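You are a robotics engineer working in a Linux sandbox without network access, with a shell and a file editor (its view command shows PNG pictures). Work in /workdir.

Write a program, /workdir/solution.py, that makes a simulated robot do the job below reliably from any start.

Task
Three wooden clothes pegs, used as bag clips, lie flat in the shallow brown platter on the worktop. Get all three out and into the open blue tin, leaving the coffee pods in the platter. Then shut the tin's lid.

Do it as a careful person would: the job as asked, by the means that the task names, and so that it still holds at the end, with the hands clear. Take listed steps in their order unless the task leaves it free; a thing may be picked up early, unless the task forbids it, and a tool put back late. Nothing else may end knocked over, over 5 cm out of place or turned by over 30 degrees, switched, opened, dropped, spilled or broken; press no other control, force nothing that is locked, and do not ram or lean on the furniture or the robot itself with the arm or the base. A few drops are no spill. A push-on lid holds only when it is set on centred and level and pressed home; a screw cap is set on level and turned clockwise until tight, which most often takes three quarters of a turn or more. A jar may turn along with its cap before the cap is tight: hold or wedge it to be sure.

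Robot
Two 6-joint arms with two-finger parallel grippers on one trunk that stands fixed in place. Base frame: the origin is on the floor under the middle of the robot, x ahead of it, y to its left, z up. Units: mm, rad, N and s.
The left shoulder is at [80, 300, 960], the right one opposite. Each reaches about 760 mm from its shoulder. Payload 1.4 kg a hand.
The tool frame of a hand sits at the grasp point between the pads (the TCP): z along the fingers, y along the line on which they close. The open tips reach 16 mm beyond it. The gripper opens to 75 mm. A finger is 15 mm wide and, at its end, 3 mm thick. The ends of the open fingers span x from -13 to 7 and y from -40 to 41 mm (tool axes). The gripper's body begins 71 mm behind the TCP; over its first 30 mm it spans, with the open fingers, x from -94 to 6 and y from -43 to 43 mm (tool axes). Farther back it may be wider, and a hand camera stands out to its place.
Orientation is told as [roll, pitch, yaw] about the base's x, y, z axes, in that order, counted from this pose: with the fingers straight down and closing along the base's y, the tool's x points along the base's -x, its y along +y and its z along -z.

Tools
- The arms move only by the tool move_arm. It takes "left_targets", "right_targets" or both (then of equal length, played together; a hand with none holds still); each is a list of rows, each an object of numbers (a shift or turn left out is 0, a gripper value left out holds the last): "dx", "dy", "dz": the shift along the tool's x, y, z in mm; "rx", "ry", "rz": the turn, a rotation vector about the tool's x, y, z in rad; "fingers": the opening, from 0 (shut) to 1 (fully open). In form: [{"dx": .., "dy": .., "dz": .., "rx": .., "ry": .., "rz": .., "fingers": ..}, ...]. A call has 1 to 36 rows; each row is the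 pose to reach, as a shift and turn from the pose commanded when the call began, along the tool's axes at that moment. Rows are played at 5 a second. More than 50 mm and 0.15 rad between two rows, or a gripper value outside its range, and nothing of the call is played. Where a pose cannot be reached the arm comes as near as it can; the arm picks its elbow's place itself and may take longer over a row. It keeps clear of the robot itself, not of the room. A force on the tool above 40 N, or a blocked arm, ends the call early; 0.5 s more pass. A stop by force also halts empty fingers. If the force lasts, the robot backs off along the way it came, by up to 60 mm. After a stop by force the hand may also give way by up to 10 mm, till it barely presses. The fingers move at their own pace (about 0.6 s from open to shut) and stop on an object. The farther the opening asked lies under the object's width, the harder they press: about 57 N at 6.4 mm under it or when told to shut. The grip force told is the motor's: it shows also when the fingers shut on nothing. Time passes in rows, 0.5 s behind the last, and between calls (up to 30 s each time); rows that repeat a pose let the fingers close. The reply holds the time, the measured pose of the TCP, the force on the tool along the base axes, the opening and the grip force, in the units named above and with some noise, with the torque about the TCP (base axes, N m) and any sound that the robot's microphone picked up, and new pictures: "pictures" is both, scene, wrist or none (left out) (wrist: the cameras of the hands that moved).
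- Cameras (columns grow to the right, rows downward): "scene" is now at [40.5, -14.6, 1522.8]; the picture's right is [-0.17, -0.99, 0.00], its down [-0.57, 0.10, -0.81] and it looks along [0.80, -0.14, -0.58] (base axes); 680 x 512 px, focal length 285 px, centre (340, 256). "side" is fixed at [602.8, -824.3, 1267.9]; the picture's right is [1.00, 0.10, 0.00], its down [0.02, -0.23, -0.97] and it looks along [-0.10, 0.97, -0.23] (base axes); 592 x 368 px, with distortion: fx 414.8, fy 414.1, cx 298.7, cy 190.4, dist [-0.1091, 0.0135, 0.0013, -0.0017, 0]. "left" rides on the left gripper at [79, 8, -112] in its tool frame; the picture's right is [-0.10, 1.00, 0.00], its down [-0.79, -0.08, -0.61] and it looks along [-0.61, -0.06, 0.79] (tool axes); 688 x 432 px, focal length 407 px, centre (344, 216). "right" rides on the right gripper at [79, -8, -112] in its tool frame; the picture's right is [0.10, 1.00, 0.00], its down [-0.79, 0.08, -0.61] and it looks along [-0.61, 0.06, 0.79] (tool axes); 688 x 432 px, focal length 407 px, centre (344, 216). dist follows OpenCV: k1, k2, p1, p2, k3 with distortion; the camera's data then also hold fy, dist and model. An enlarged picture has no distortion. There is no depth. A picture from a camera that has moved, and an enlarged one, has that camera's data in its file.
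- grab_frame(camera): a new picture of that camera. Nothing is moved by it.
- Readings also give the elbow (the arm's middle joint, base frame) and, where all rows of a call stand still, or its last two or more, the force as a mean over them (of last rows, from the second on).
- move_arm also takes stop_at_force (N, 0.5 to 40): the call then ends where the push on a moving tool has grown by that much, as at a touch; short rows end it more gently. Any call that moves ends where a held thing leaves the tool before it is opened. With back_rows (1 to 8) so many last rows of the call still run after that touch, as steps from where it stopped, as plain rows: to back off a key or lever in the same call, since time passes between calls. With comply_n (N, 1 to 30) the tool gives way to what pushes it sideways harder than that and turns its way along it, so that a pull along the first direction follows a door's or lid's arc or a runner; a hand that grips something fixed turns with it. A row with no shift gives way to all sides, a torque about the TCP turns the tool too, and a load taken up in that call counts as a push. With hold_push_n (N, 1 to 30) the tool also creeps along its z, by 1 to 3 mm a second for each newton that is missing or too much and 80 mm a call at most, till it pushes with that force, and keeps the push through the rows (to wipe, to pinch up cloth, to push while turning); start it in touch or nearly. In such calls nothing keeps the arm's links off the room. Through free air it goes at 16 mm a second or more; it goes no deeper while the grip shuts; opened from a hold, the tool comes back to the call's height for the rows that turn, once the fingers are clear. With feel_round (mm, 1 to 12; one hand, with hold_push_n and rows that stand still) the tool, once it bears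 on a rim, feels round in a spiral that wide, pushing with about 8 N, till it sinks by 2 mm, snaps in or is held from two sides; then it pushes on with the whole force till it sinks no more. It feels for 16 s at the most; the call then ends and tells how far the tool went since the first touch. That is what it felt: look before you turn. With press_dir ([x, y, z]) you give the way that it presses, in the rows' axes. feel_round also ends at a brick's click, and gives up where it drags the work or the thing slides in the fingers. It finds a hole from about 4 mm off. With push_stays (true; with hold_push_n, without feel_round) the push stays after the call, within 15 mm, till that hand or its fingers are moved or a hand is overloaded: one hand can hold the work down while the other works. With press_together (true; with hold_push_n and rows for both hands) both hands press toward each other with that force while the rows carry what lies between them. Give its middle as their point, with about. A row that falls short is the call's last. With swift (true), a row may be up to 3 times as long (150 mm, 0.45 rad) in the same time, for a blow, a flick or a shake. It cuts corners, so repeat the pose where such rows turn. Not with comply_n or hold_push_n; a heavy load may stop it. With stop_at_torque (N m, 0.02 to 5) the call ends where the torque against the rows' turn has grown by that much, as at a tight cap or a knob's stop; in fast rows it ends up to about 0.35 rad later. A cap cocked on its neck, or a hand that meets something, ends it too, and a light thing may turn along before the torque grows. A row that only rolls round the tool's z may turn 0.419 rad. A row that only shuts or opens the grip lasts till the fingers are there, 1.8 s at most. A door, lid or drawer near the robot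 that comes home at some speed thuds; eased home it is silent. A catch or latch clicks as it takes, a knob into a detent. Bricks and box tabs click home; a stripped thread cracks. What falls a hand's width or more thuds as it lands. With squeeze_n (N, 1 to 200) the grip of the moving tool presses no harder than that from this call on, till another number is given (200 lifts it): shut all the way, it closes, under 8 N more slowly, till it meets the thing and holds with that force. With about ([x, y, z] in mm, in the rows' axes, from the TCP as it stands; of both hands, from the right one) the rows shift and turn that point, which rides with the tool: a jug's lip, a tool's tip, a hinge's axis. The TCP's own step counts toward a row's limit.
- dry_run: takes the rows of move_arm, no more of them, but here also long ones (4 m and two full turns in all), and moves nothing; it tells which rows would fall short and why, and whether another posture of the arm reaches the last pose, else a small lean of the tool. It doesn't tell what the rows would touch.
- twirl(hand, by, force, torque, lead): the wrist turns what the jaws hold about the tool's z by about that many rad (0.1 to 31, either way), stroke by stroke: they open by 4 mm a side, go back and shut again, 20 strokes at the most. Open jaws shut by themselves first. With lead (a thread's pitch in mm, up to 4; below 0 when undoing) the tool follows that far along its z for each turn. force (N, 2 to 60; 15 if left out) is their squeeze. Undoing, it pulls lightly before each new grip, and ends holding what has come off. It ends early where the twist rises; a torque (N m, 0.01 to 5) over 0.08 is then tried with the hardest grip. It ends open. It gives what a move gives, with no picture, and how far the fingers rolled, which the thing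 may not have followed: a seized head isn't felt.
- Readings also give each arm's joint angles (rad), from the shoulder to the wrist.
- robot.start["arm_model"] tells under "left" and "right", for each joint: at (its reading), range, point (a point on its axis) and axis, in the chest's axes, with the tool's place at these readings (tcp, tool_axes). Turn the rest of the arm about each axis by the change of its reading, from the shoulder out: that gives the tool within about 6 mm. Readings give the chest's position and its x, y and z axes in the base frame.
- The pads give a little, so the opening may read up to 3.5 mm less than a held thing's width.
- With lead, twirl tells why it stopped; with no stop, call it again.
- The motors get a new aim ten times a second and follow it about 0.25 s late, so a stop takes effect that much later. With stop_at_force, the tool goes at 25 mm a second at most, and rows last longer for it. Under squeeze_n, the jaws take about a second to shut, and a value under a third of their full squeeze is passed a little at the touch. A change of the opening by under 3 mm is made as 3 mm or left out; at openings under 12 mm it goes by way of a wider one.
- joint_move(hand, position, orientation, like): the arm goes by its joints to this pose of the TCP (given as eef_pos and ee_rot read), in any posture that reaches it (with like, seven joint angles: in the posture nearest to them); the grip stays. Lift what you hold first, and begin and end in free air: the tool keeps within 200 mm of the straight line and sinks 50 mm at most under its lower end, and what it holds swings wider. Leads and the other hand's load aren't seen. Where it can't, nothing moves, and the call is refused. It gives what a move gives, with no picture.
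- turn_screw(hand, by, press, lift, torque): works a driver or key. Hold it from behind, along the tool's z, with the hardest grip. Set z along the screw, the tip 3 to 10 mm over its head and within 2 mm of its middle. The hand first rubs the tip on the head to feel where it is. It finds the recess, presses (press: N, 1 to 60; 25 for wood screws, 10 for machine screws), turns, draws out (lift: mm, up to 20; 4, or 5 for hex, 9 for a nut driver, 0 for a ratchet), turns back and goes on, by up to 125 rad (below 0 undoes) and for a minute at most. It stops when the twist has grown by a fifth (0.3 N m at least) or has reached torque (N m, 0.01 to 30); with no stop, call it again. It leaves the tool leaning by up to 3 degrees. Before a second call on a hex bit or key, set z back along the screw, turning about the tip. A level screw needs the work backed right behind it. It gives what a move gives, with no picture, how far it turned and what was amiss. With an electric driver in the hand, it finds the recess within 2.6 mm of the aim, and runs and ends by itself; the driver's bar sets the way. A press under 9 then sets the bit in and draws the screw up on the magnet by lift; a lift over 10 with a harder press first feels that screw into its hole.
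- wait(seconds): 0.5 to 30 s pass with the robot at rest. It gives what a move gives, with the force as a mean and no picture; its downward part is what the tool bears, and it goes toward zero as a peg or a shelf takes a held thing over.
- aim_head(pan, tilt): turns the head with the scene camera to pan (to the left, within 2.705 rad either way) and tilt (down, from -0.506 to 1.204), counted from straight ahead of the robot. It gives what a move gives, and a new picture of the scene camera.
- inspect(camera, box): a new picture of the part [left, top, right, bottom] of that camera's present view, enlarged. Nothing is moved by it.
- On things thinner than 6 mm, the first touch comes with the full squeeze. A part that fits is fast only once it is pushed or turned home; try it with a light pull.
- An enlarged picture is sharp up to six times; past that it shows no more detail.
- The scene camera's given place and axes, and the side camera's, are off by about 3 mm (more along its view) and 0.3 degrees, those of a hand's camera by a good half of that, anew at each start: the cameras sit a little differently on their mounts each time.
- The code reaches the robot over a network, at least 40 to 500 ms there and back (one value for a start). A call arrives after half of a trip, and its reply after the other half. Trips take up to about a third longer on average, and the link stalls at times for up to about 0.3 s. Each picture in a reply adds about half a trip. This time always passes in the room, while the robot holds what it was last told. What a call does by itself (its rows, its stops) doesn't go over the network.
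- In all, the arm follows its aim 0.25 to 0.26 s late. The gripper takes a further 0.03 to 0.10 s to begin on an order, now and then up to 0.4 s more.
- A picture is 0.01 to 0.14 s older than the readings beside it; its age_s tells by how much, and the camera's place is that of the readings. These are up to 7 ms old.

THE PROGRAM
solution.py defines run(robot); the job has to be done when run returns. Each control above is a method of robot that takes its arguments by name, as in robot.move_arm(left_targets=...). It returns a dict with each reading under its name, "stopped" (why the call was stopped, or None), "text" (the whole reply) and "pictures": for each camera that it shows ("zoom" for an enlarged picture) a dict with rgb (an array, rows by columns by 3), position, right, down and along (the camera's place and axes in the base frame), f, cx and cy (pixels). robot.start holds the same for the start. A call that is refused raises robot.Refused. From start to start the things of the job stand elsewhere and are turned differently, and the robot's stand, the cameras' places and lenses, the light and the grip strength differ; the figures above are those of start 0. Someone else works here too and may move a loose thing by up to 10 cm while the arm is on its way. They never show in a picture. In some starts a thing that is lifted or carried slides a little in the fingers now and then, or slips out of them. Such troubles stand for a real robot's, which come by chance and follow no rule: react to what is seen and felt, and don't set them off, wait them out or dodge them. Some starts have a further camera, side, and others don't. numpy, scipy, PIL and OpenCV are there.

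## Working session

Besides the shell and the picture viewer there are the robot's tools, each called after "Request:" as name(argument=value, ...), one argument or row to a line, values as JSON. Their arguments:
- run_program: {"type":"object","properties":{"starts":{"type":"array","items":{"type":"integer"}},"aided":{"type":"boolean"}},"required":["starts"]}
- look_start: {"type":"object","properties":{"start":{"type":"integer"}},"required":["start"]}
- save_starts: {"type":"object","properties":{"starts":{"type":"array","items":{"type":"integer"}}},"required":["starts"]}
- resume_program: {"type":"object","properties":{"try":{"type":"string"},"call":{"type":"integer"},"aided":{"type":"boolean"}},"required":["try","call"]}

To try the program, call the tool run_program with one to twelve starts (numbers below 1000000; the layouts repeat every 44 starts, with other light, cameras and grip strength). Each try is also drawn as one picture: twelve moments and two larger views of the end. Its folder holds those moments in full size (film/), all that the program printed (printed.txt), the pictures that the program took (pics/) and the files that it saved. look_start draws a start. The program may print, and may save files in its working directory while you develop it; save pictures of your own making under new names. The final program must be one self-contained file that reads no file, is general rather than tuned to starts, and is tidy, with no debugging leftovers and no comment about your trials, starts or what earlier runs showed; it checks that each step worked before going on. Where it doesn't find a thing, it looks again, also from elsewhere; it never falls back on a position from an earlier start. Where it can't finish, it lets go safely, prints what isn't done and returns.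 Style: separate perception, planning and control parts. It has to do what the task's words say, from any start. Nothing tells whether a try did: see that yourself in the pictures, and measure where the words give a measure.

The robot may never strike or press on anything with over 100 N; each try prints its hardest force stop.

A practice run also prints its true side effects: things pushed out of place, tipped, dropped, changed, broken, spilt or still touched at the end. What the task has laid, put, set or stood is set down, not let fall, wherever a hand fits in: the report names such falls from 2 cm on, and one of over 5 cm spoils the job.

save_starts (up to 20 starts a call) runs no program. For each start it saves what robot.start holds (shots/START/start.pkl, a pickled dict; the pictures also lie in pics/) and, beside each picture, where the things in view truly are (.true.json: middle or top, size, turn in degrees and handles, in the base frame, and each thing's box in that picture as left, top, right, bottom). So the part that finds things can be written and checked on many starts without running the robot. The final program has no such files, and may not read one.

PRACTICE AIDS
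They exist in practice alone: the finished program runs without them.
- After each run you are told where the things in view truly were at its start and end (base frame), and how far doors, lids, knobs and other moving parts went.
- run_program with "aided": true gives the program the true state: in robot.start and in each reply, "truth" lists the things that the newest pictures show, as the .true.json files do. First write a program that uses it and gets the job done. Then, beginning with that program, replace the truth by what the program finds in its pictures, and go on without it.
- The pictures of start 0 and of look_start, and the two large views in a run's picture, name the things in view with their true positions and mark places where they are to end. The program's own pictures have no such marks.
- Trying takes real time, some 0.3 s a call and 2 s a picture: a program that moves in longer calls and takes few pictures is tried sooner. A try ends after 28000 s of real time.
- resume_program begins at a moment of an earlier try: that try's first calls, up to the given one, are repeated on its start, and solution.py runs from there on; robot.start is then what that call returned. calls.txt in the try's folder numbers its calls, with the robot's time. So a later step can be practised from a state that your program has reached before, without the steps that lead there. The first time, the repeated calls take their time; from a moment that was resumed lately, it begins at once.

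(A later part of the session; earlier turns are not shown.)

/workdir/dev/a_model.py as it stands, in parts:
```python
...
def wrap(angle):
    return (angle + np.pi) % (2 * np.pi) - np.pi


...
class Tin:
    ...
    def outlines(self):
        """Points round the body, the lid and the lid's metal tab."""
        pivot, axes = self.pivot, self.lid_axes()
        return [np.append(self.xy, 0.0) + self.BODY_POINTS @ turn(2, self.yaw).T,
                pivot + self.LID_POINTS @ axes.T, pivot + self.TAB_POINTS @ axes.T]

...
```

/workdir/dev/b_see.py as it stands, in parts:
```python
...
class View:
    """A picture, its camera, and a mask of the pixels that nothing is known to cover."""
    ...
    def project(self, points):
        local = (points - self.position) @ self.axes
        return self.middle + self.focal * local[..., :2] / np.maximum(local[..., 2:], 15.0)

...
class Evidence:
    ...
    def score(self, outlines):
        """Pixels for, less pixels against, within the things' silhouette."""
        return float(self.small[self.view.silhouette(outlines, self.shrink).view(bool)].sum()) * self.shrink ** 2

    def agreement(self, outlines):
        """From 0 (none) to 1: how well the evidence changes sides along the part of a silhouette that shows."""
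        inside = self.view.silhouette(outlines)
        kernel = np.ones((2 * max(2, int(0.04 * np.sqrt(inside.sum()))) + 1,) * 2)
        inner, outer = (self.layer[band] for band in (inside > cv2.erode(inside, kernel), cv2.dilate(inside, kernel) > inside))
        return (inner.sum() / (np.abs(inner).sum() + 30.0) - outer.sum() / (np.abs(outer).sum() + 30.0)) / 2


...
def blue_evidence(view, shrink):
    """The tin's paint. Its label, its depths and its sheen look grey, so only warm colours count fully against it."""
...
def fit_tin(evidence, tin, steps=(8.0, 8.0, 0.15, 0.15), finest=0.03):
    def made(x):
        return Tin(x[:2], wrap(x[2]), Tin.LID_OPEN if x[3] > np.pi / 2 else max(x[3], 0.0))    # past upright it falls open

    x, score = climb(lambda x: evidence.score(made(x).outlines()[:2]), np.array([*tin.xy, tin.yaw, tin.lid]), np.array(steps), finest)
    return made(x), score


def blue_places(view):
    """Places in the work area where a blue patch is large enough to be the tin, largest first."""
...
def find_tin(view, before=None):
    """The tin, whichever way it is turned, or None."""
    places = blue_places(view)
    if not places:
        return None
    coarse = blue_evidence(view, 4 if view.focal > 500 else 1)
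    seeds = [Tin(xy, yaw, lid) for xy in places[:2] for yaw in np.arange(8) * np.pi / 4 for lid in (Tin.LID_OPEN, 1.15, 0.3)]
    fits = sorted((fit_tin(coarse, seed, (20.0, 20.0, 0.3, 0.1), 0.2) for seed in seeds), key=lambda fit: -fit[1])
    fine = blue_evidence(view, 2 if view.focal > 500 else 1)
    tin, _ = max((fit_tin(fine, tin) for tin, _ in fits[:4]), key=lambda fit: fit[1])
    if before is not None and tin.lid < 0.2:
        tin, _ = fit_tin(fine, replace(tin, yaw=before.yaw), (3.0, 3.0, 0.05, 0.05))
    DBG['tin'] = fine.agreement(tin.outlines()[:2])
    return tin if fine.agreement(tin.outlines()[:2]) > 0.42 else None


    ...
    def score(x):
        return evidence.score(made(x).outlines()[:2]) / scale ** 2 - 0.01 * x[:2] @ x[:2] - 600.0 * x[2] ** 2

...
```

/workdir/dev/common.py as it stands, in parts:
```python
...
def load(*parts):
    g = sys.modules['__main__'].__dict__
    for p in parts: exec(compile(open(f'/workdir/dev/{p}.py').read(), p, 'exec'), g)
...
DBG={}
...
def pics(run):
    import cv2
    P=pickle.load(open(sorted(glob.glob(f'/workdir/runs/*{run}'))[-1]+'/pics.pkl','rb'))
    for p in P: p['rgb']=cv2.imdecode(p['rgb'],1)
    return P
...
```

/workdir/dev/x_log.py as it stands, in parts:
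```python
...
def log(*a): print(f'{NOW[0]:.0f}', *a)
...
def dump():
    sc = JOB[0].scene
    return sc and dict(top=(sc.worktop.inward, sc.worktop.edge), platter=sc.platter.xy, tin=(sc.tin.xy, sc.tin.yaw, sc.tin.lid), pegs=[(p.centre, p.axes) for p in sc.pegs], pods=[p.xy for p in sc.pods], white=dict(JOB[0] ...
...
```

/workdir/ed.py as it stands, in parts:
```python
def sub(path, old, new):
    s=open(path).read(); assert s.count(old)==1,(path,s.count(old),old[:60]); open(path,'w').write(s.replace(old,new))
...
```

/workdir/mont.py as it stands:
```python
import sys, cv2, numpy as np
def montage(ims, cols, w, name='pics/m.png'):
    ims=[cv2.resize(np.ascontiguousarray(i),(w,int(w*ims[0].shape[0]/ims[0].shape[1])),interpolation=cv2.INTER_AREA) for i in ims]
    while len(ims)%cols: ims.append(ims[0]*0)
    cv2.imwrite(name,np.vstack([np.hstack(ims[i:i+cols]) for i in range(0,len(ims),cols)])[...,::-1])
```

```bash
cd /workdir && cat dev/common.py; cat pv.py; cat ov.py; cat t_tin.py; cat runs/029_start122/log.txt | head -90
```

```text
import pickle, json, glob, os, time, sys
import numpy as np
np.set_printoptions(precision=2, suppress=True, linewidth=170)
def load(*parts):
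    g = sys.modules['__main__'].__dict__
    for p in parts: exec(compile(open(f'/workdir/dev/{p}.py').read(), p, 'exec'), g)
def start(s): return pickle.load(open(f'/workdir/shots/{s}/start.pkl','rb'))
def truth(s):
    T={}
    for f in glob.glob(f'/workdir/shots/{s}/pics/*.true.json'):
        for t in json.load(open(f))['things']: T[(t['name'],tuple(t['centre']))]=t
    return [T[k] for k in sorted(T)]
def true_scene(T, edge=275):
    M = sys.modules['__main__']
    pegs=[t for t in T if t['name']=='clothes peg']
    y0=min(t['yaw'] for t in pegs); R=M.turn(2,np.radians(y0))[:2,:2]
    third=max(pegs,key=lambda t:t['yaw']); P=np.array(third['centre'][:2])+R@[26,68]
    tin=[t for t in T if t['name']=='soda tin'][0]
    return M.Scene(M.Worktop(R[:,0],P@R[:,0]-edge), M.Platter(P), M.Tin(np.array(tin['centre'][:2]),np.radians(tin['yaw']+90),np.radians(105)),
       [M.Peg(np.array(t['centre']),M.turn(2,np.radians(t['yaw']))) for t in pegs],[M.Pod(P+R@d) for d in ([11,30],[40,-20],[57,30])])
DBG={}

def log(*a): print(*a)
def pics(run):
    import cv2
    P=pickle.load(open(sorted(glob.glob(f'/workdir/runs/*{run}'))[-1]+'/pics.pkl','rb'))
    for p in P: p['rgb']=cv2.imdecode(p['rgb'],1)
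    return P
def undump(d):
    M = sys.modules['__main__']
    return M.Scene(M.Worktop(*d['top']), M.Platter(d['platter']), M.Tin(*d['tin']), [M.Peg(*p) for p in d['pegs']], [M.Pod(p) for p in d['pods']])
import sys,pickle,cv2,numpy as np,glob
# pv.py run [indices]  -> list or montage
d=sorted(glob.glob(f'runs/*{sys.argv[1]}'))[-1]; P=pickle.load(open(d+'/pics.pkl','rb'))
if len(sys.argv)==2: print(d,' '.join(f"{i}:{p['cam'][0]}{p['t']:.0f}" for i,p in enumerate(P))); sys.exit()
ims=[]
for i in map(int,sys.argv[2:]):
    im=cv2.imdecode(P[i]['rgb'],1)[...,::-1]; im=cv2.resize(im,(560,int(560*im.shape[0]/im.shape[1]))); c=np.zeros((420,560,3),np.uint8); c[:im.shape[0]]=im[:420]
    cv2.putText(c,f"{i} {P[i]['cam']} {P[i]['t']:.0f}s",(5,18),0,0.6,(0,255,255),2); ims.append(c)
n=min(3,len(ims)) if len(ims)!=4 else 2
while len(ims)%n: ims.append(np.zeros_like(ims[0]))
cv2.imwrite('pics/m.png',np.vstack([np.hstack(ims[i:i+n]) for i in range(0,len(ims),n)]))
import sys; sys.path.insert(0,'dev')
from common import *
from mont import montage
load('a_model','b_see','c_plan')
# ov.py run:i[:r] ...  overlay of the believed scene (using the hand error as of the next picture)
ims=[]; C={}
for a in sys.argv[2:]:
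    r,i,*o=a.split(':'); i=int(i); P=C.setdefault(r,None) or pics(r); C[r]=P; p=P[i]; im=p['rgb'].copy()
    d=p['scene'] or next(q['scene'] for q in P if q['scene'])
    if not o:
        sc=undump(d); v=View(p,np.ones(3))
        if p['cam'] in('left','right'):
            tcp,ax=read_pose(p['reply'],p['cam']); v.correct(tcp+ax@TIP,(P[min(i+1,len(P)-1)]['scene']['err'][p['cam']] or [np.zeros(6)])[-1])
        for pts in sc.tin.outlines()+[sc.platter.outline()]+[q.outline() for q in sc.pods]+[x for q in sc.pegs for x in q.faces()]:
            cv2.polylines(im,[cv2.convexHull(np.round(np.clip(v.project(pts),-5e3,5e3)).astype(np.int32))],True,(0,255,0))
        e=np.append(sc.worktop.inward*sc.worktop.edge,WORKTOP_Z)+np.outer(np.linspace(-400,400,9),np.append(sc.worktop.along,0))
        if p['cam']=='scene': cv2.polylines(im,[np.round(v.project(e)).astype(np.int32)],False,(255,0,255))
    im=cv2.resize(im,(680,int(680*im.shape[0]/im.shape[1]))); c=np.zeros((480,680,3),np.uint8); c[:im.shape[0]]=im[:480]
    cv2.putText(c,f"{r[-7:]} {i} {p['cam']} {p['t']:.0f}s",(5,22),0,0.7,(255,255,0),2); ims.append(c)
n=int(sys.argv[1]); montage(ims,n,min(680,1560//n))
import os; os.environ['OMP_NUM_THREADS']='1'
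import sys; sys.path.insert(0,'dev')
from common import *
from mont import *
load('a_model','b_see')
np.set_printoptions(precision=1)
for f in sorted(glob.glob('data/009*.pkl')+glob.glob('data/010*.pkl')):
    S=pickle.load(open(f,'rb')); o=f[9:-4].ljust(8)
    sc=true_scene(S['truth'])
    v=View(S['ztin']); t=find_tin(v)
    o+=f' tin '+('none' if t is None else f'{t.xy-sc.tin.xy} {np.degrees(wrap(t.yaw-sc.tin.yaw)):5.1f} {np.degrees(t.lid):.0f}')+f" {np.round(DBG['tin'],1)}"
    t=t or sc.tin
    w=View(S['scene']); w.hide(t.outlines(),1); xy=platter_place(w)
    z=View(S['zplat']); z.hide(t.outlines(),4); p=find_platter(z,xy)
    o+=f" | place {xy-sc.platter.xy} {DBG['place']:.1f} plat {None if p is None else p.xy-sc.platter.xy} {np.array(DBG['platter'])}"
    e=find_worktop(w,p or sc.platter)
    o+=f" | edge {DBG['edge']:.2f} {np.degrees(np.arctan2(*e.inward[::-1])):.1f} {e.depth(sc.platter.xy):.0f}"
    print(o)
7    found True [0.76, 0.75, 0.72]
7 scene [394.4 148. ] -3 105 [610.5 -74.5] [[584.0, -143.0], [553.0, -91.0], [555.0, -51.0]] 3 stowed 0
7 peg left [552.7 -90.7 891. ] -19 1 88 35
31   sight platter [  3.  12. -12.] [ 4.7  1.5 -1.4] 0.42 [3068, 3067]
31   confirm 0.65 [ 1.4 -0.1  0. ] 0.52
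31   refit [ 1.4 -0.1  0. ] 1 True 1 [-19.    0.    0.8  -0.   28.3   0.8]
42    tracked 6 [2 3 8] [2 3 7] [ 1. -0. -6.]
49   touch True [-0.1  0.8 -0.7]
52   grip 11.5
57    tracked 5 [ 4  2 14] [1 1 6] [ 0. -2.  9.]
57   viewpoint True 7 [-20.7 -16.   39.8   0.    0.    0. ]
67   sight tin [ 0.  4. -4.] [ 2.3  4.1 -2.5] 0.84 [36673, 36677]
67   release True 91 drop 36
87    tracked 15 [2 1 3] [2 1 3] [ 1. -0. -3.]
87   deep [-1.7  0.2 -2.2] 11.5
89   opened 19.3
98    tracked 7 [1 1 6] [1 1 1] [-0. -2.  6.]
104    tracked 6 [1 1 4] [0 1 3] [ 1. -0. -0.]
111   HOME tin [434.3 153.8]
111    found True [0.77, 0.7]
111 scene [434.3 153.8] -4 74 [610.6 -74.5] [[585.0, -143.0], [562.0, -43.0]] 3 stowed 1
111 peg left [561.9 -43.  891. ] -19 0 207 67
122   moved? None [226]
125   moved? None [363, 202, 201]
127   moved? None [241]
128   moved? (array([-19.5,   3.5]), -3, 74) [392, 0, 836]
128 Setback: the tin has been moved
135    found True [0.77, 0.71]
135 scene [434.2 153.8] -4 74 [610.5 -74.6] [[584.0, -143.0], [568.0, -51.0]] 3 stowed 1
135 peg left [567.9 -50.9 891. ] 19 0 207 67
145   moved? None [393, 409, 110]
147   moved? None [389, 223, 365]
149   moved? None [382, 278, 390]
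150   moved? None [224]
152   moved? None [370, 19, 453]
154   moved? (array([ 1.6, 15.4]), 3, 74) [357, 63, 598]
154 Setback: the tin has been moved
157   moved? None [1001, 274, 1066]
159   moved? None [1132, 251, 1292]
161   moved? None [1084, 232, 1191]
162   moved? (array([ -1.6, -15.5]), 0, 74) [1079, 431, 2990]
162 Setback: the tin has been moved
167    found True [0.77, 0.7]
167 scene [434.5 153.5] -4 73 [610.7 -74.4] [[583.0, -143.0], [561.0, -43.0]] 3 stowed 1
167 peg left [ 583.  -143.3  891. ] -21 34 194 61
178   moved? None [412, 424, 68]
179   moved? None [406, 262, 179]
181   moved? None [398, 252, 348]
183   moved? None [395, 256, 350]
184   moved? None [221]
186   moved? None [396, 30, 659]
190   sight platter [-1. 15. -9.] [ 5.5  2.9 -3.1] 0.3 [2212, 2215]
190   confirm 0.35 [0.4 0.3 0. ] 0.51
190   refit [0.4 0.3 0. ] 1 True 67 [-21.3  -0.2   0.9  -0.1  34.3   0.9]
199    tracked 6 [2 3 9] [2 3 9] [ 2. -0. -3.]
206   touch True [0.  1.5 3.8]
209   grip 11.5
214    tracked 5 [ 3  2 11] [1 2 7] [-2. -2. 11.]
214   viewpoint True 3 [-34.4  33.3  30.7   0.   -0.    0. ]
216   moved? (array([-32.6,   1. ]), -7, 73) [385, 0, 2570]
216   HOME tin [401.7 154.8]
216 Setback: the tin has been moved
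216   viewpoint True 2 [-39.2 -14.6  19.1   0.    0.    0. ]
221   moved? (array([33.8,  6. ]), 3, 73) [1031, 141, 1517]
221   HOME tin [435.5 160.8]
221 Setback: the tin has been moved
221   viewpoint True 2 [-33.6 -15.9  13.    0.    0.    0. ]
224   moved? None [258]
228   moved? None [205]
228   sight tin [18. 19. -5.] [ 1.9 -3.5 -5.8] 0.49 [35105, 35103]
228 Setback: the tin is not where it was
228   viewpoint True 2 [-33.6 -15.9  13.    0.    0.    0. ]
232   moved? None [217]
232   sight tin [18. 19. -6.] [ 1.7 -3.5 -5. ] 0.49 [35191, 35199]
232 Setback: the tin is not where it was
240   sight platter [  0.  15. -13.] [ 6.   1.5 -3. ] 0.34 [1761, 1760]
248    tracked 4 [2 2 2] [2 2 2] [ 1. -1. -5.]
259    tracked 5 [ 3  2 12] [2 1 6] [-2. -2.  4.]
259 Setback: the peg did not get into the tin
272    found True [0.69, 0.64]
272 scene [434.4 153.3] -3 73 [609.5 -78. ] [[554.0, -55.0], [595.0, -161.0]] 3 stowed 1
272 peg left [554.3 -55.4 891. ] 0 0 230 71
282   moved? None [413, 222, 147]
284   moved? None [398, 251, 255]
286   moved? None [151]
287   moved? (array([-5., 11.]), -4, 73) [396, 27, 607]
287 Setback: the tin has been moved
289   moved? None [498, 105, 991]
291   moved? None [539, 256, 790]
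292   moved? None [491, 243, 962]
```

```bash
cd /workdir && python3 pv.py 029_start122 | cut -c1-900; cat > t13.py <<'E'
import sys; sys.path.insert(0,'dev')
from common import *
from mont import montage
load('a_model','b_see')
P=pics('029_start122')
idx=[i for i,p in enumerate(P) if p['cam']=='scene'][:2]
ims=[]
for i in idx:
    v=View(P[i+1],np.array(P[i+2]['scene']['white']['scene']) if P[i+2]['scene'] else None)
    t=find_tin(v); print(i,P[i]['t'],t,DBG['tin'])
    true=Tin(np.array([394.4,148.]),np.radians(-3),Tin.LID_OPEN)
    fine=blue_evidence(v,2); print('scores',fine.score(t.outlines()[:2]),fine.score(true.outlines()[:2]),fine.agreement(true.outlines()[:2]), blue_places(v))
    im=P[i+1]['rgb'].copy()
    for tt,c in((t,(255,0,0)),(true,(0,255,0))):
        for pts in tt.outlines(): cv2.polylines(im,[cv2.convexHull(np.round(v.project(pts)).astype(np.int32))],True,c)
    ims+= [im, cv2.cvtColor(((fine.layer+1)*127).astype(np.uint8),cv2.COLOR_GRAY2RGB)]
montage(ims,2,600)
E
python3 t13.py
```

```text
runs/029_start122 0:s7 1:z7 2:z7 3:l7 4:r7 5:z18 6:z20 7:z22 8:z23 9:z25 10:z26 11:z28 12:l31 13:z59 14:z61 15:z62 16:z64 17:z66 18:z67 19:l67 20:z70 21:z72 22:z87 23:z105 24:z107 25:s111 26:z111 27:z111 28:z122 29:z124 30:z125 31:z127 32:z128 33:s135 34:z135 35:z135 36:z145 37:z147 38:z149 39:z150 40:z152 41:z154 42:z156 43:z157 44:z159 45:z161 46:z162 47:s167 48:z167 49:z167 50:z178 51:z179 52:z181 53:z183 54:z184 55:z186 56:l190 57:z216 58:z219 59:z221 60:z224 61:z225 62:z227 63:z228 64:l228 65:z232 66:l232 67:z235 68:z237 69:l240 70:z262 71:z263 72:z265 73:z266 74:s272 75:z272 76:z272 77:z282 78:z284 79:z286 80:z287 81:z289 82:z291 83:z292 84:s297 85:z297 86:z297 87:z307 88:z309 89:z310 90:z312 91:z314 92:z316 93:z318 94:z319 95:z321 96:z323 97:s327 98:z327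 99:z327 100:z338 101:z340 102:z342 103:z343 104:z345 105:z347 106:l349 107:z377 108:z379 109:z380 110:z382 111:z384 112:z386 113
0 7.0 Tin(xy=array([394.48, 148.17]), yaw=np.float64(-0.04997221874479685), lid=np.float64(1.8325957145940461)) 0.7321232
scores 35363.734375 35312.7734375 0.73175067 [array([393.82, 150.44]), array([523.38, 168.7 ])]
25 111.2 Tin(xy=array([434.87, 154.22]), yaw=np.float64(-0.0755677663068921), lid=np.float64(1.2823334712346144)) 0.43388462
scores 32845.94140625 32751.62109375 0.6008948 [array([392.5 , 150.12]), array([521.37, 167.11])]
```

View /workdir/pics/m.png

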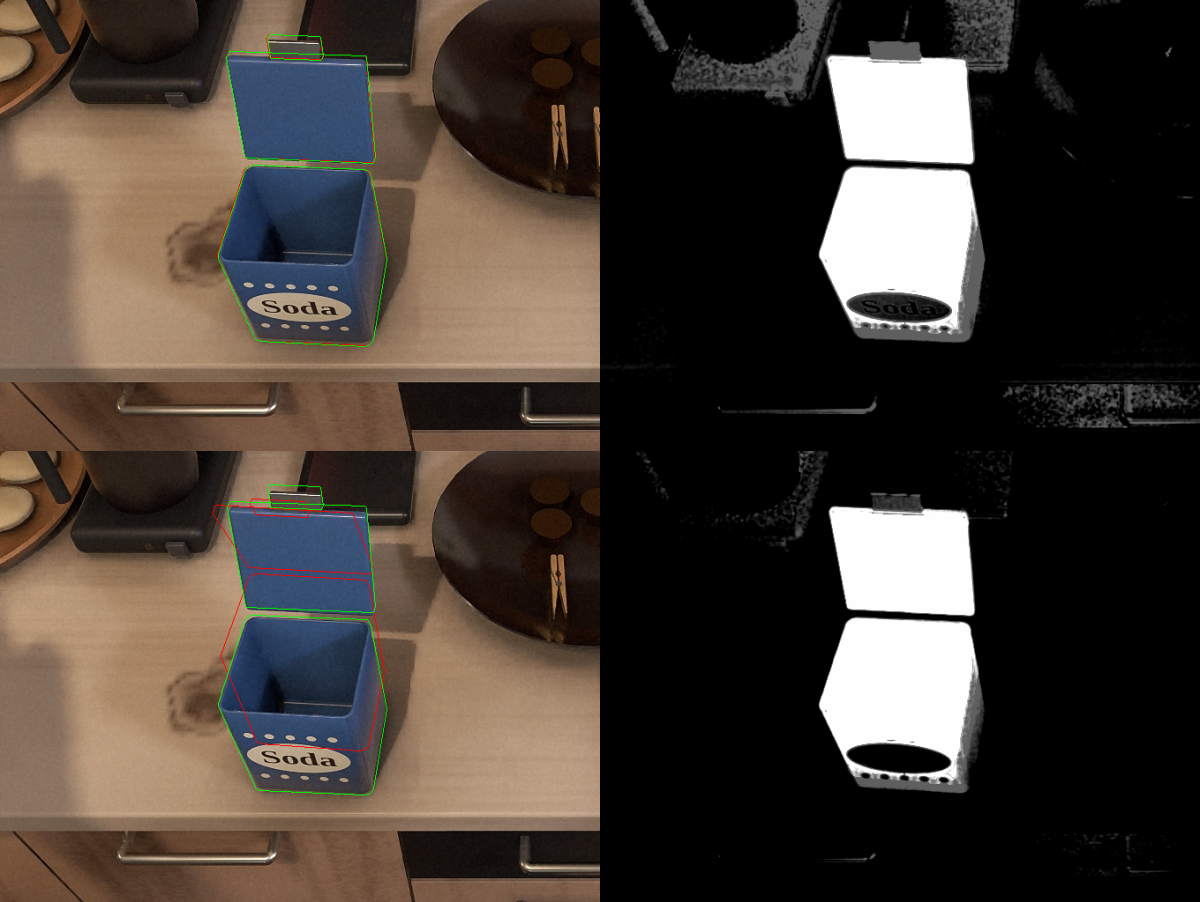

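```bash
cd /workdir && cat > t14.py <<'E'
import sys; sys.path.insert(0,'dev')
from common import *
import cv2
out=[]
for d in sorted(glob.glob('runs/0[12]*')):
    if not os.path.exists(d+'/pics.pkl'): continue
    P=pickle.load(open(d+'/pics.pkl','rb'))
    for i,p in enumerate(P[:-2]):
        if p['cam']=='scene' and P[i+1]['cam']=='zoom':
            j=next((k for k in range(i+3,len(P)) if P[k]['scene']),None)
            if j is None: after=None
            else: after=P[j]['scene']
            out.append(dict(run=d[5:],i=i,t=p['t'],wide=p,zoom=P[i+1],before=p['scene'],after=after))
print(len(out), len({o['run'] for o in out}))
pickle.dump(out,open('data/surveys.pkl','wb'))
E
python3 t14.py; ls -la data/surveys.pkl; ls runs | sed 's/_start.*//' | uniq -c | tail -14; ls runs/029_start123; cat runs/029_start123/log.txt | tail -30
```

```text
      3 015
      1 016
      1 017
      1 018
      4 019
     12 020
     12 021
      1 022
      8 023
      1 024
      1 025
      1 026
      1 028
     12 029
calls.txt
film
film.png
log.txt
pics
pics.pkl
printed.txt
solution.py
183 scene [437.8 154.5] -1 105 [666.  -28.6] [[638.0, -97.0]] 4 stowed 2
183 peg right [638.3 -97.2 891. ] 18 18 242 73
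191   sight platter [ 8. -5. -8.] [ 1.3  1.6 -1.5] 0.47 [3109, 3109]
191   confirm 0.7 [0.8 0.1 0. ] 0.59
191   refit [0.8 0.1 0. ] 0 True 17 [17.4  0.1  0.7  0.  47.5  0.7]
199    tracked 6 [3 2 4] [2 2 2] [ 2. -1. -3.]
205   touch True [ 1.6  0.5 -1. ]
207   grip 11.3
212    tracked 6 [ 4  3 10] [1 3 4] [-2.  2.  6.]
212   viewpoint True 2 [-31.7 -39.    5.3  -0.    0.   -0. ]
219   sight tin [  5. -10.  -9.] [-0.4  2.5 -0.6] 0.93 [41586, 41588]
219   release True 240 drop 73
232    tracked 9 [1 1 5] [1 1 3] [ 2. -0. -5.]
232   deep [ 0.5 -0.3 -0.5] 11.2
234   opened 19.2
240    tracked 4 [1 1 8] [1 1 4] [-0.  0.  5.]
243    tracked 4 [1 1 3] [1 1 2] [-0.  0.  8.]
251 scene [437.8 154.4] -1 105 [662.6 -30.8] [] 3 stowed 3
251 shut left True 41
255   viewpoint True 4 [-4.5 39.9 50.3 -0.  -0.  -0.1]
261   sight tin [2. 0. 6.] [-2.  -0.4  1.4] 0.93 [52263, 52244]
284   touch True [-1.3 -0.1  4.4]
293    STOP 288 stopped in row 3 (left hand): the force on the tool passed its limit at 40 N (the readings are from after the stop); the commanded pose is now the measured one
293   pressed True [-0.2  0.2  3. ] wrist [0.34, -0.33, 1.18] [68. 23.  8.] 6 [[42. -5.  2. 16.  1. -1. -3.  6.  0.]]
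295    tracked 3 [0 1 2] [0 1 1] [0. 1. 1.]
296   moved? (array([-13.5, -27.2]), 24, 0) [2038, 0, 6300]
296   HOME tin [428.  127.6]
296 Setback: the tin has been moved
303 scene [421.9 126.5] 25 0 [662.5 -30.7] [] 3 stowed 3
The pegs are in the tin and its lid is shut.Traceback (most recent call last):
  File "/workdir/t14.py", line 10, in <module>
    j=next((k for k in range(i+3,len(P)) if P[k]['scene']),None)
  File "/workdir/t14.py", line 10, in <genexpr>
    j=next((k for k in range(i+3,len(P)) if P[k]['scene']),None)
                                            ~~~~^^^^^^^^^
KeyError: 'scene'
ls: cannot access 'data/surveys.pkl': No such file or directory
```

```bash
cd /workdir && sed -i "s/if P\[k\]\['scene'\])/if P[k].get('scene'))/; s/before=p\['scene'\]/before=p.get('scene')/" t14.py && python3 t14.py; ls -la data/surveys.pkl; python3 pv.py 029_start123 | tr ' ' '\n' | tail -14 | tr '\n' ' '; sed -n '275,296p' runs/029_start123/calls.txt | cut -c1-220; cat runs/029_start123/printed.txt
```

```text
424 60
-rw-r--r-- 1 agent agent 168940490 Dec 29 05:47 data/surveys.pkl
71:z260 72:z261 73:l261 74:z264 75:z265 76:z266 77:z268 78:z269 79:z270 80:z272 81:z296 82:s303 83:z303 84:z303 275 271.6 s inspect
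276 278.5 s move_arm
277 279.5 s move_arm
278 280.9 s move_arm
279 282.3 s move_arm
280 283.3 s move_arm
281 284.3 s move_arm
282 285.5 s move_arm
283 286.7 s move_arm
284 287.9 s move_arm
285 289.1 s move_arm
286 290.3 s move_arm
287 291.5 s move_arm
288 292.6 s move_arm
289 293.4 s move_arm
290 294.2 s move_arm
291 295.1 s move_arm
292 296.2 s move_arm
293 296.3 s inspect
294 300.6 s move_arm
295 301.5 s joint_move
296 302.6 s aim_head
```

```bash
cd /workdir && python3 ov.py 3 029_start123:80 029_start123:81 029_start123:83:r; ls runs/029_start123/film
```

```text
00_0s.png
01_25s.png
02_46s.png
03_69s.png
04_86s.png
05_107s.png
06_129s.png
07_160s.png
08_183s.png
09_231s.png
10_264s.png
11_303s.png
```

View /workdir/pics/m.png

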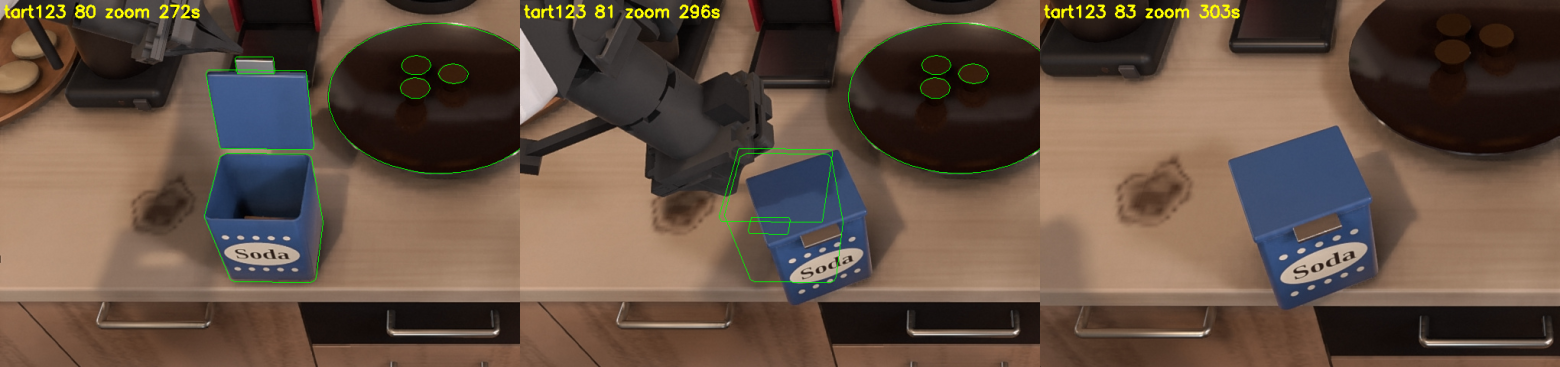

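```bash
cd /workdir && cat > t15.py <<'E'
import glob,re,numpy as np
for d in sorted(glob.glob('runs/02[0-9]*')):
    try: L=open(d+'/log.txt').read().splitlines()
    except: continue
    sc=None; pend=None
    for l in L:
        m=re.match(r'\d+ scene \[\s*(\S+)\s+(\S+)\s*\] (-?\d+) (\d+)',l)
        if m:
            new=np.array(list(map(float,m.groups())))
            if pend is not None:
                dd=new-sc; a=np.radians(sc[2]); loc=(dd[0]*np.cos(a)+dd[1]*np.sin(a), -dd[0]*np.sin(a)+dd[1]*np.cos(a))
                print(d[5:].ljust(13),pend[0],'tin',sc[:3].round().astype(int),'moved',np.round(loc).astype(int),int((dd[2]+180)%360-180),'lid',int(new[3]),'|',' '.join(pend[1:])[:130]); pend=None
            sc=new
        if ' shut ' in l and 'lid is' not in l: pend=[l.split()[2][0]]
        if pend and ('pressed' in l): pend.append(l.split('pressed')[1])
        if pend and ('STOP' in l): pend.append('STOP')
E
python3 t15.py | grep -E '^02[3-9]'
```

```text
023_start104  r tin [536 -85  99] moved [-1 -4] 0 lid 0 |  True [ 1.3 -0.3  3.7] wrist [0.6, -0.43, -0.06] [80. 75. 16.] 8 [[56. -2. -1. 13.  4.  1. -5. 10. -2.]]
023_start114  l tin [444 182 148] moved [-3 -1] 0 lid 0 |  True [ 5.5 -3.8  1. ] wrist [0.45, -0.04, -0.89] [80. 43. 15.] 2 [[14. -1.  0.  4.  3. -2. -4.  4. -1.]]
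023_start115  r tin [ 582 -153  -37] moved [3 3] 1 lid 0 |  True [-0.4  2.1  5.8] wrist [0.37, 0.2, 1.81] [82. 83. 13.] 4 [[28.  2. -2.  8.  2.  2. -4.  5.  1.]]
023_start116  r tin [ 460   -6 -124] moved [-3  3] 0 lid 0 |  True [-0.   1.4  7.6] wrist [0.45, 0.04, 0.73] [80. 35. 14.] 8 [[56. -1. -2. 13.  1.  1. -6. 11.  2.]]
023_start117  l tin [449 230 105] moved [ 1 -2] 3 lid 0 |  True [ 3.2 -3.1  0.7] wrist [0.51, -0.18, -0.3] [80. 45. 13.] 5 [[35. -4.  1. 11.  3. -1. -4.  7. -1.]]
023_start118  l tin [426  35  89] moved [ 0 -3] 0 lid 0 |  True [ 2.8 -3.2  5.7] wrist [0.5, -0.15, -0.45] [80. 46. 14.] 4 [[28. -5.  4.  6.  2. -2. -4.  6. -1.]]
023_start96   r tin [601 -66 151] moved [-4 -1] 0 lid 0 |  True [ 1.  -2.   6.6] wrist [0.87, -0.5, -1.19] [117. 103.  35.] 13 [[91. -6. -3. 10.  2.  1. -8. 16. -3.]]
029_start119  l tin [417 133  -3] moved [4 0] 0 lid 0 |  True [-3.   1.3  1.4] wrist [0.13, -0.07, -1.73] [29. 59.  5.] 6 [[42. -2.  3. 15.  0. -0. -6.  5. -1.]]
029_start120  l tin [440 174  14] moved [ 2 -1] 0 lid 0 |  True [-2.9 -1.   3.3] wrist [0.33, -0.61, 1.21] [40. 77.  5.] 1 [[ 7.  2.  1.  4. -0. -0. -3.  1. -0.]]
029_start121  l tin [400 163  99] moved [ 2 -2] 0 lid 0 |  True [-0.6 -1.9 -0.4] wrist [0.21, -0.14, -0.58] [ 9. 48. 10.] 1 [[ 7.  4. -0.  6.  0. -0. -3.  1. -0.]]
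029_start123  l tin [438 154  -1] moved [-15 -28] 26 lid 0 | STOP  True [-0.2  0.2  3. ] wrist [0.34, -0.33, 1.18] [68. 23.  8.] 6 [[42. -5.  2. 16.  1. -1. -3.  6.  0.]]
029_start124  r tin [ 596 -141  123] moved [0 0] 1 lid 0 |  True [-0.1 -1.2  9.9] wrist [0.85, -0.64, -0.11] [101.  97.  20.] 4 [[28.  4.  2.  4.  0. -0. -5.  4. -1.]]
029_start125  l tin [485 203  24] moved [ 3 -2] -1 lid 0 |  True [-3.7 -0.2  3. ] wrist [0.4, -0.59, 1.2] [59. 74.  8.] 6 [[42. -4.  3. 12.  1. -1. -6.  6. -2.]]
029_start126  l tin [495 159  39] moved [ 4 -1] -2 lid 0 |  True [ 0.9 -1.4  4.5] wrist [0.34, -0.22, -1.08] [43. 79. 17.] 3 [[21. -3.  1.  4.  0. -0. -4.  3. -0.]]
029_start128  l tin [457 197 162] moved [-2 -1] 1 lid 0 |  True [-1.   0.2  6.2] wrist [0.3, 0.17, -0.67] [43.  4.  3.] 5 [[35. -4.  0.  8.  0. -1. -4.  5.  0.]]
029_start129  l tin [442 186  -8] moved [2 0] 0 lid 0 |  True [-2.9 -0.   3.5] wrist [0.38, -0.39, 0.59] [48. 48.  4.] 2 [[14.  1.  2.  7. -0. -0. -3.  2.  0.]]
029_start130  l tin [476 227 -88] moved [0 1] 1 lid 0 |  True [-1.   2.6  4.6] wrist [0.26, 0.3, 0.58] [ 8. 75. 16.] 5 [[35. -4.  0.  9.  1.  1. -6.  5.  2.]]
029_start131  l tin [430 252  47] moved [1 0] -1 lid 0 |  True [-3.4 -1.8  2.7] wrist [0.21, -0.23, -1.13] [ 9. 79. 12.] 2 [[14.  3.  1.  9. -0. -1. -3.  2. -0.]]
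```

```bash
cd /workdir && cat > t16.py <<'E'
import os; os.environ['OMP_NUM_THREADS']='1'; os.environ['OPENBLAS_NUM_THREADS']='1'
import sys; sys.path.insert(0,'dev')
from common import *
import cv2; cv2.setNumThreads(1)
load('a_model','b_see')
S=pickle.load(open('data/surveys.pkl','rb'))
part,parts=int(sys.argv[1]),int(sys.argv[2])
def differs(a,b): return np.linalg.norm(a.xy-b.xy)>12 or abs(a.lid-b.lid)>0.3 or (abs(wrap(a.yaw-b.yaw))>0.3 and a.lid>0.2)
res=[]
for k,o in enumerate(S):
    if k%parts!=part: continue
    z=dict(o['zoom']); z['rgb']=cv2.imdecode(z['rgb'],1)
    w=dict(o['wide']); w['rgb']=cv2.imdecode(w['rgb'],1)
    white=o['before'] and o['before']['white'].get('scene')
    wide=View(w,white); v=View(z,wide.white)
    before=o['before'] and Tin(*o['before']['tin'])
    t=find_tin(v,before)
    fits=DBG.get('fits',[])
    old=o['after'] and Tin(*o['after']['tin'])
    alt=max((s for q,s in fits if t is not None and differs(q,t)),default=0); top=max((s for q,s in fits),default=1)
    res.append((o['run'],o['i'],t and (t.xy,t.yaw,t.lid),old and (old.xy,old.yaw,old.lid),float(DBG['tin']),alt/top))
pickle.dump(res,open(f'data/sv_{sys.argv[3]}_{part}.pkl','wb'))
E
python3 - <<'E'
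import sys; sys.path.insert(0,'/workdir')
from ed import *
sub(B,"    tin, _ = max((fit_tin(fine, tin) for tin, _ in fits[:4]), key=lambda fit: fit[1])\n","    DBG['fits'] = [fit_tin(fine, tin) for tin, _ in fits[:4]]\n    tin, _ = max(DBG['fits'], key=lambda fit: fit[1])\n")
E
cat ed.py; time python3 t16.py 0 100 x
```

```text
def sub(path, old, new):
    s=open(path).read(); assert s.count(old)==1,(path,s.count(old),old[:60]); open(path,'w').write(s.replace(old,new))
def between(path, a, b, new):
    s=open(path).read(); i=s.index(a); j=s.index(b,i); open(path,'w').write(s[:i]+new+s[j:])
H,J,C,A,B,X='dev/d_hand.py','dev/e_job.py','dev/c_plan.py','dev/a_model.py','dev/b_see.py','dev/x_log.py'
real	0m2.432s
user	0m2.269s
sys	0m0.151s
```

```bash
cd /workdir && cat > t17.py <<'E'
import sys,pickle,glob,numpy as np
np.set_printoptions(precision=1,suppress=True)
R=sum((pickle.load(open(f,'rb')) for f in glob.glob(f'data/sv_{sys.argv[1]}_*.pkl')),[]); R.sort(key=lambda r:r[:2])
w=lambda a:(a+np.pi)%(2*np.pi)-np.pi
f=lambda t: 'None' if t is None else f'{t[0]} {np.degrees(t[1]):.0f} {np.degrees(t[2]):.0f}'
n=0; D=[]
for run,i,t,old,ag,alt in R:
    diff=t is None or old is None or np.linalg.norm(t[0]-old[0])>5 or abs(t[2]-old[2])>0.15 or abs(w(t[1]-old[1]))>0.1
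    if not diff: D.append([np.linalg.norm(t[0]-old[0]),np.degrees(abs(w(t[1]-old[1])))])
    if run in('020_start96',) : continue
    if (diff and old is not None) or ag<float(sys.argv[2]) or alt>float(sys.argv[3]): print(run,i,f(t),'| old',f(old) if diff else 'same',f'ag {ag:.2f} alt {alt:.3f}')
print(len(R),'agree',np.percentile([r[4] for r in R],[1,5,25,50,95]).round(2).tolist(),'alt',np.percentile([r[5] for r in R],[50,75,90,95,99]).round(3).tolist(),np.percentile(D,[50,95],axis=0))
E
rm data/sv_x*; (python3 t16.py 0 2 base & python3 t16.py 1 2 base; wait); python3 t17.py base 0.6 0.96 | cut -c1-130 | tail -70
```

```text
021_start104 62 None | old [ 603.8 -138. ] 126 105 ag 0.29 alt 0.000
021_start104 64 None | old [ 603.8 -138. ] 126 105 ag 0.21 alt 0.000
021_start104 68 None | old [ 603.8 -138. ] 126 105 ag 0.28 alt 0.000
021_start104 70 None | old [ 603.8 -138. ] 126 105 ag 0.21 alt 0.000
021_start104 74 None | old [ 603.8 -138. ] 126 105 ag 0.40 alt 0.000
021_start104 76 None | old [ 603.8 -138. ] 126 105 ag 0.21 alt 0.000
021_start104 80 None | old [ 603.8 -138. ] 126 105 ag 0.39 alt 0.000
021_start104 82 None | old [ 603.8 -138. ] 126 105 ag 0.21 alt 0.000
021_start104 86 None | old [ 603.8 -138. ] 126 105 ag 0.27 alt 0.000
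021_start104 88 None | old [ 603.8 -138. ] 126 105 ag 0.21 alt 0.000
021_start104 92 None | old [ 603.8 -138. ] 126 105 ag 0.28 alt 0.000
021_start104 94 None | old [ 603.8 -138. ] 126 105 ag 0.21 alt 0.000
021_start104 98 None | old [ 603.8 -138. ] 126 105 ag 0.24 alt 0.000
021_start104 100 None | old [ 603.8 -138. ] 126 105 ag 0.21 alt 0.000
021_start104 104 None | old [ 603.8 -138. ] 126 105 ag 0.28 alt 0.000
021_start104 106 None | old [ 603.8 -138. ] 126 105 ag 0.21 alt 0.000
021_start104 110 None | old [ 603.8 -138. ] 126 105 ag 0.27 alt 0.000
021_start104 112 None | old [ 603.8 -138. ] 126 105 ag 0.21 alt 0.000
021_start104 116 None | old [ 603.8 -138. ] 126 105 ag 0.26 alt 0.000
021_start104 118 None | old [ 603.8 -138. ] 126 105 ag 0.21 alt 0.000
021_start104 122 None | old [ 603.8 -138. ] 126 105 ag 0.26 alt 0.000
021_start104 124 None | old [ 603.8 -138. ] 126 105 ag 0.21 alt 0.000
021_start104 128 None | old [ 603.8 -138. ] 126 105 ag 0.39 alt 0.000
021_start104 130 None | old [ 603.8 -138. ] 126 105 ag 0.21 alt 0.000
021_start104 134 None | old [ 603.8 -138. ] 126 105 ag 0.23 alt 0.000
021_start104 136 None | old [ 603.8 -138. ] 126 105 ag 0.21 alt 0.000
021_start104 140 None | old [ 603.8 -138. ] 126 105 ag 0.40 alt 0.000
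021_start104 142 None | old [ 603.8 -138. ] 126 105 ag 0.21 alt 0.000
021_start104 146 None | old [ 603.8 -138. ] 126 105 ag 0.28 alt 0.000
021_start104 148 None | old [ 603.8 -138. ] 126 105 ag 0.20 alt 0.000
021_start104 152 None | old [ 603.8 -138. ] 126 105 ag 0.40 alt 0.000
021_start104 154 None | old [ 603.8 -138. ] 126 105 ag 0.20 alt 0.000
021_start104 158 None | old [ 603.8 -138. ] 126 105 ag 0.28 alt 0.000
021_start104 160 None | old [ 603.8 -138. ] 126 105 ag 0.20 alt 0.000
021_start104 164 None | old [ 603.8 -138. ] 126 105 ag 0.34 alt 0.000
021_start104 166 None | old [ 603.8 -138. ] 126 105 ag 0.20 alt 0.000
021_start104 170 None | old [ 603.8 -138. ] 126 105 ag 0.40 alt 0.000
021_start104 172 None | old [ 603.8 -138. ] 126 105 ag 0.20 alt 0.000
021_start104 176 None | old [ 603.8 -138. ] 126 105 ag 0.40 alt 0.000
021_start104 178 None | old [ 603.8 -138. ] 126 105 ag 0.20 alt 0.000
021_start106 87 [451.1 207.8] -163 0 | old None ag 0.69 alt 0.969
023_start116 20 [459.9  -6.3] -124 105 | old same ag 0.56 alt 0.000
023_start116 39 [459.9  -6.1] -124 105 | old same ag 0.53 alt 0.937
023_start116 61 [459.9  -6.4] -124 105 | old same ag 0.55 alt 0.000
023_start116 75 [463.4  -5.4] -122 0 | old None ag 0.53 alt 0.964
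029_start121 128 [400.9 164.9] 100 0 | old None ag 0.58 alt 0.953
029_start122 25 [434.9 154.2] -4 73 | old same ag 0.43 alt 0.000
029_start122 33 [433.4 153.3] -4 74 | old same ag 0.42 alt 0.000
029_start122 47 [434.6 154.2] -4 73 | old same ag 0.43 alt 0.000
029_start122 74 [433.7 152.9] -3 73 | old same ag 0.43 alt 0.000
029_start122 84 [433.4 153.8] -4 74 | old same ag 0.43 alt 0.000
029_start122 97 [433.7 153.9] -3 73 | old same ag 0.43 alt 0.000
029_start122 131 [433.5 152.8] -3 73 | old same ag 0.43 alt 0.992
029_start122 150 [434.4 153.1] -3 73 | old same ag 0.44 alt 0.994
029_start122 196 [435.7 153.1] -2 73 | old same ag 0.44 alt 0.000
029_start122 243 [435.5 153.2] -2 73 | old same ag 0.44 alt 0.000
029_start122 288 [435.9 153.5] -2 73 | old same ag 0.44 alt 0.000
029_start122 299 [434.4 153.1] -2 74 | old same ag 0.44 alt 0.000
029_start122 310 [435.7 153.5] -2 73 | old same ag 0.44 alt 0.000
029_start122 318 [435.9 153.2] -2 73 | old same ag 0.44 alt 0.000
029_start122 340 [435.9 152.8] -2 73 | old same ag 0.45 alt 0.000
029_start122 365 [435.4 153.2] -1 73 | old same ag 0.44 alt 0.000
029_start122 370 [435.5 152.6] -1 73 | old same ag 0.44 alt 0.000
029_start122 381 [435.6 152.3] -1 73 | old same ag 0.44 alt 0.000
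029_start122 391 [435.3 152.9] -1 73 | old same ag 0.44 alt 0.000
029_start123 82 [422.8 126.5] 24 0 | old None ag 0.87 alt 0.987
029_start125 83 [489.2 202.1] 23 0 | old None ag 0.86 alt 0.960
029_start130 85 [481.3 231.2] -85 105 | old None ag 0.55 alt 0.994
424 agree [0.2, 0.23, 0.67, 0.76, 0.91] alt [0.0, 0.0, 0.923, 0.957, 0.987] [[0.3 0.1]
 [1.4 1.4]]
```

```bash
cd /workdir && cat > t18.py <<'E'
import sys; sys.path.insert(0,'dev')
from common import *
from mont import montage
load('a_model','b_see')
S=pickle.load(open('data/surveys.pkl','rb'))
ims=[]
for a in sys.argv[1:]:
    r,i=a.split(':'); o=next(o for o in S if o['run'].endswith(r) and o['i']==int(i))
    z=dict(o['zoom']); z['rgb']=cv2.imdecode(z['rgb'],1)
    w=dict(o['wide']); w['rgb']=cv2.imdecode(w['rgb'],1)
    wide=View(w,o['before'] and o['before']['white'].get('scene')); v=View(z,wide.white)
    t=find_tin(v,o['before'] and Tin(*o['before']['tin'])); fine=blue_evidence(v,2)
    print(a,[(q.xy.round().tolist(),round(np.degrees(q.yaw)),round(np.degrees(q.lid)),round(s)) for q,s in DBG['fits']])
    im=z['rgb'].copy(); ev=cv2.cvtColor(((fine.layer+1)*127).astype(np.uint8),cv2.COLOR_GRAY2RGB)
    for pts in t.outlines() if t else []: cv2.polylines(ev,[cv2.convexHull(np.round(v.project(pts)).astype(np.int32))],True,(255,0,0))
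    h,wd=im.shape[:2]; ims+= [im[:,wd//6:-wd//6], ev[:,wd//6:-wd//6]]
montage(ims,4,380)
E
python3 t18.py 023_start116:39 023_start116:75 029_start130:85 029_start121:128 021_start106:87 029_start123:82
```

```text
023_start116:39 [([460.0, -6.0], -124, 105, 22597), ([462.0, -6.0], -124, 105, 22558), ([461.0, -7.0], -124, 105, 22512), ([458.0, -7.0], 61, 0, 21166)]
023_start116:75 [([464.0, -6.0], 57, 0, 27124), ([463.0, -6.0], -120, 0, 26667), ([462.0, -5.0], -123, 0, 26727), ([470.0, -5.0], -121, 105, 26156)]
029_start130:85 [([481.0, 231.0], -85, 105, 30343), ([482.0, 232.0], -86, 105, 30315), ([481.0, 231.0], -85, 105, 30362), ([476.0, 227.0], -172, 0, 30187)]
029_start121:128 [([401.0, 165.0], 100, 0, 26545), ([406.0, 170.0], -77, 90, 25329), ([402.0, 164.0], -164, 0, 25146), ([401.0, 165.0], 100, 0, 26572)]
021_start106:87 [([451.0, 208.0], -163, 0, 30163), ([452.0, 208.0], -163, 0, 30131), ([456.0, 209.0], -160, 105, 29236), ([455.0, 209.0], -161, 105, 29226)]
029_start123:82 [([423.0, 127.0], -156, 0, 29242), ([426.0, 128.0], -156, 105, 28869), ([423.0, 127.0], -155, 0, 29254), ([426.0, 128.0], -156, 105, 28839)]
```

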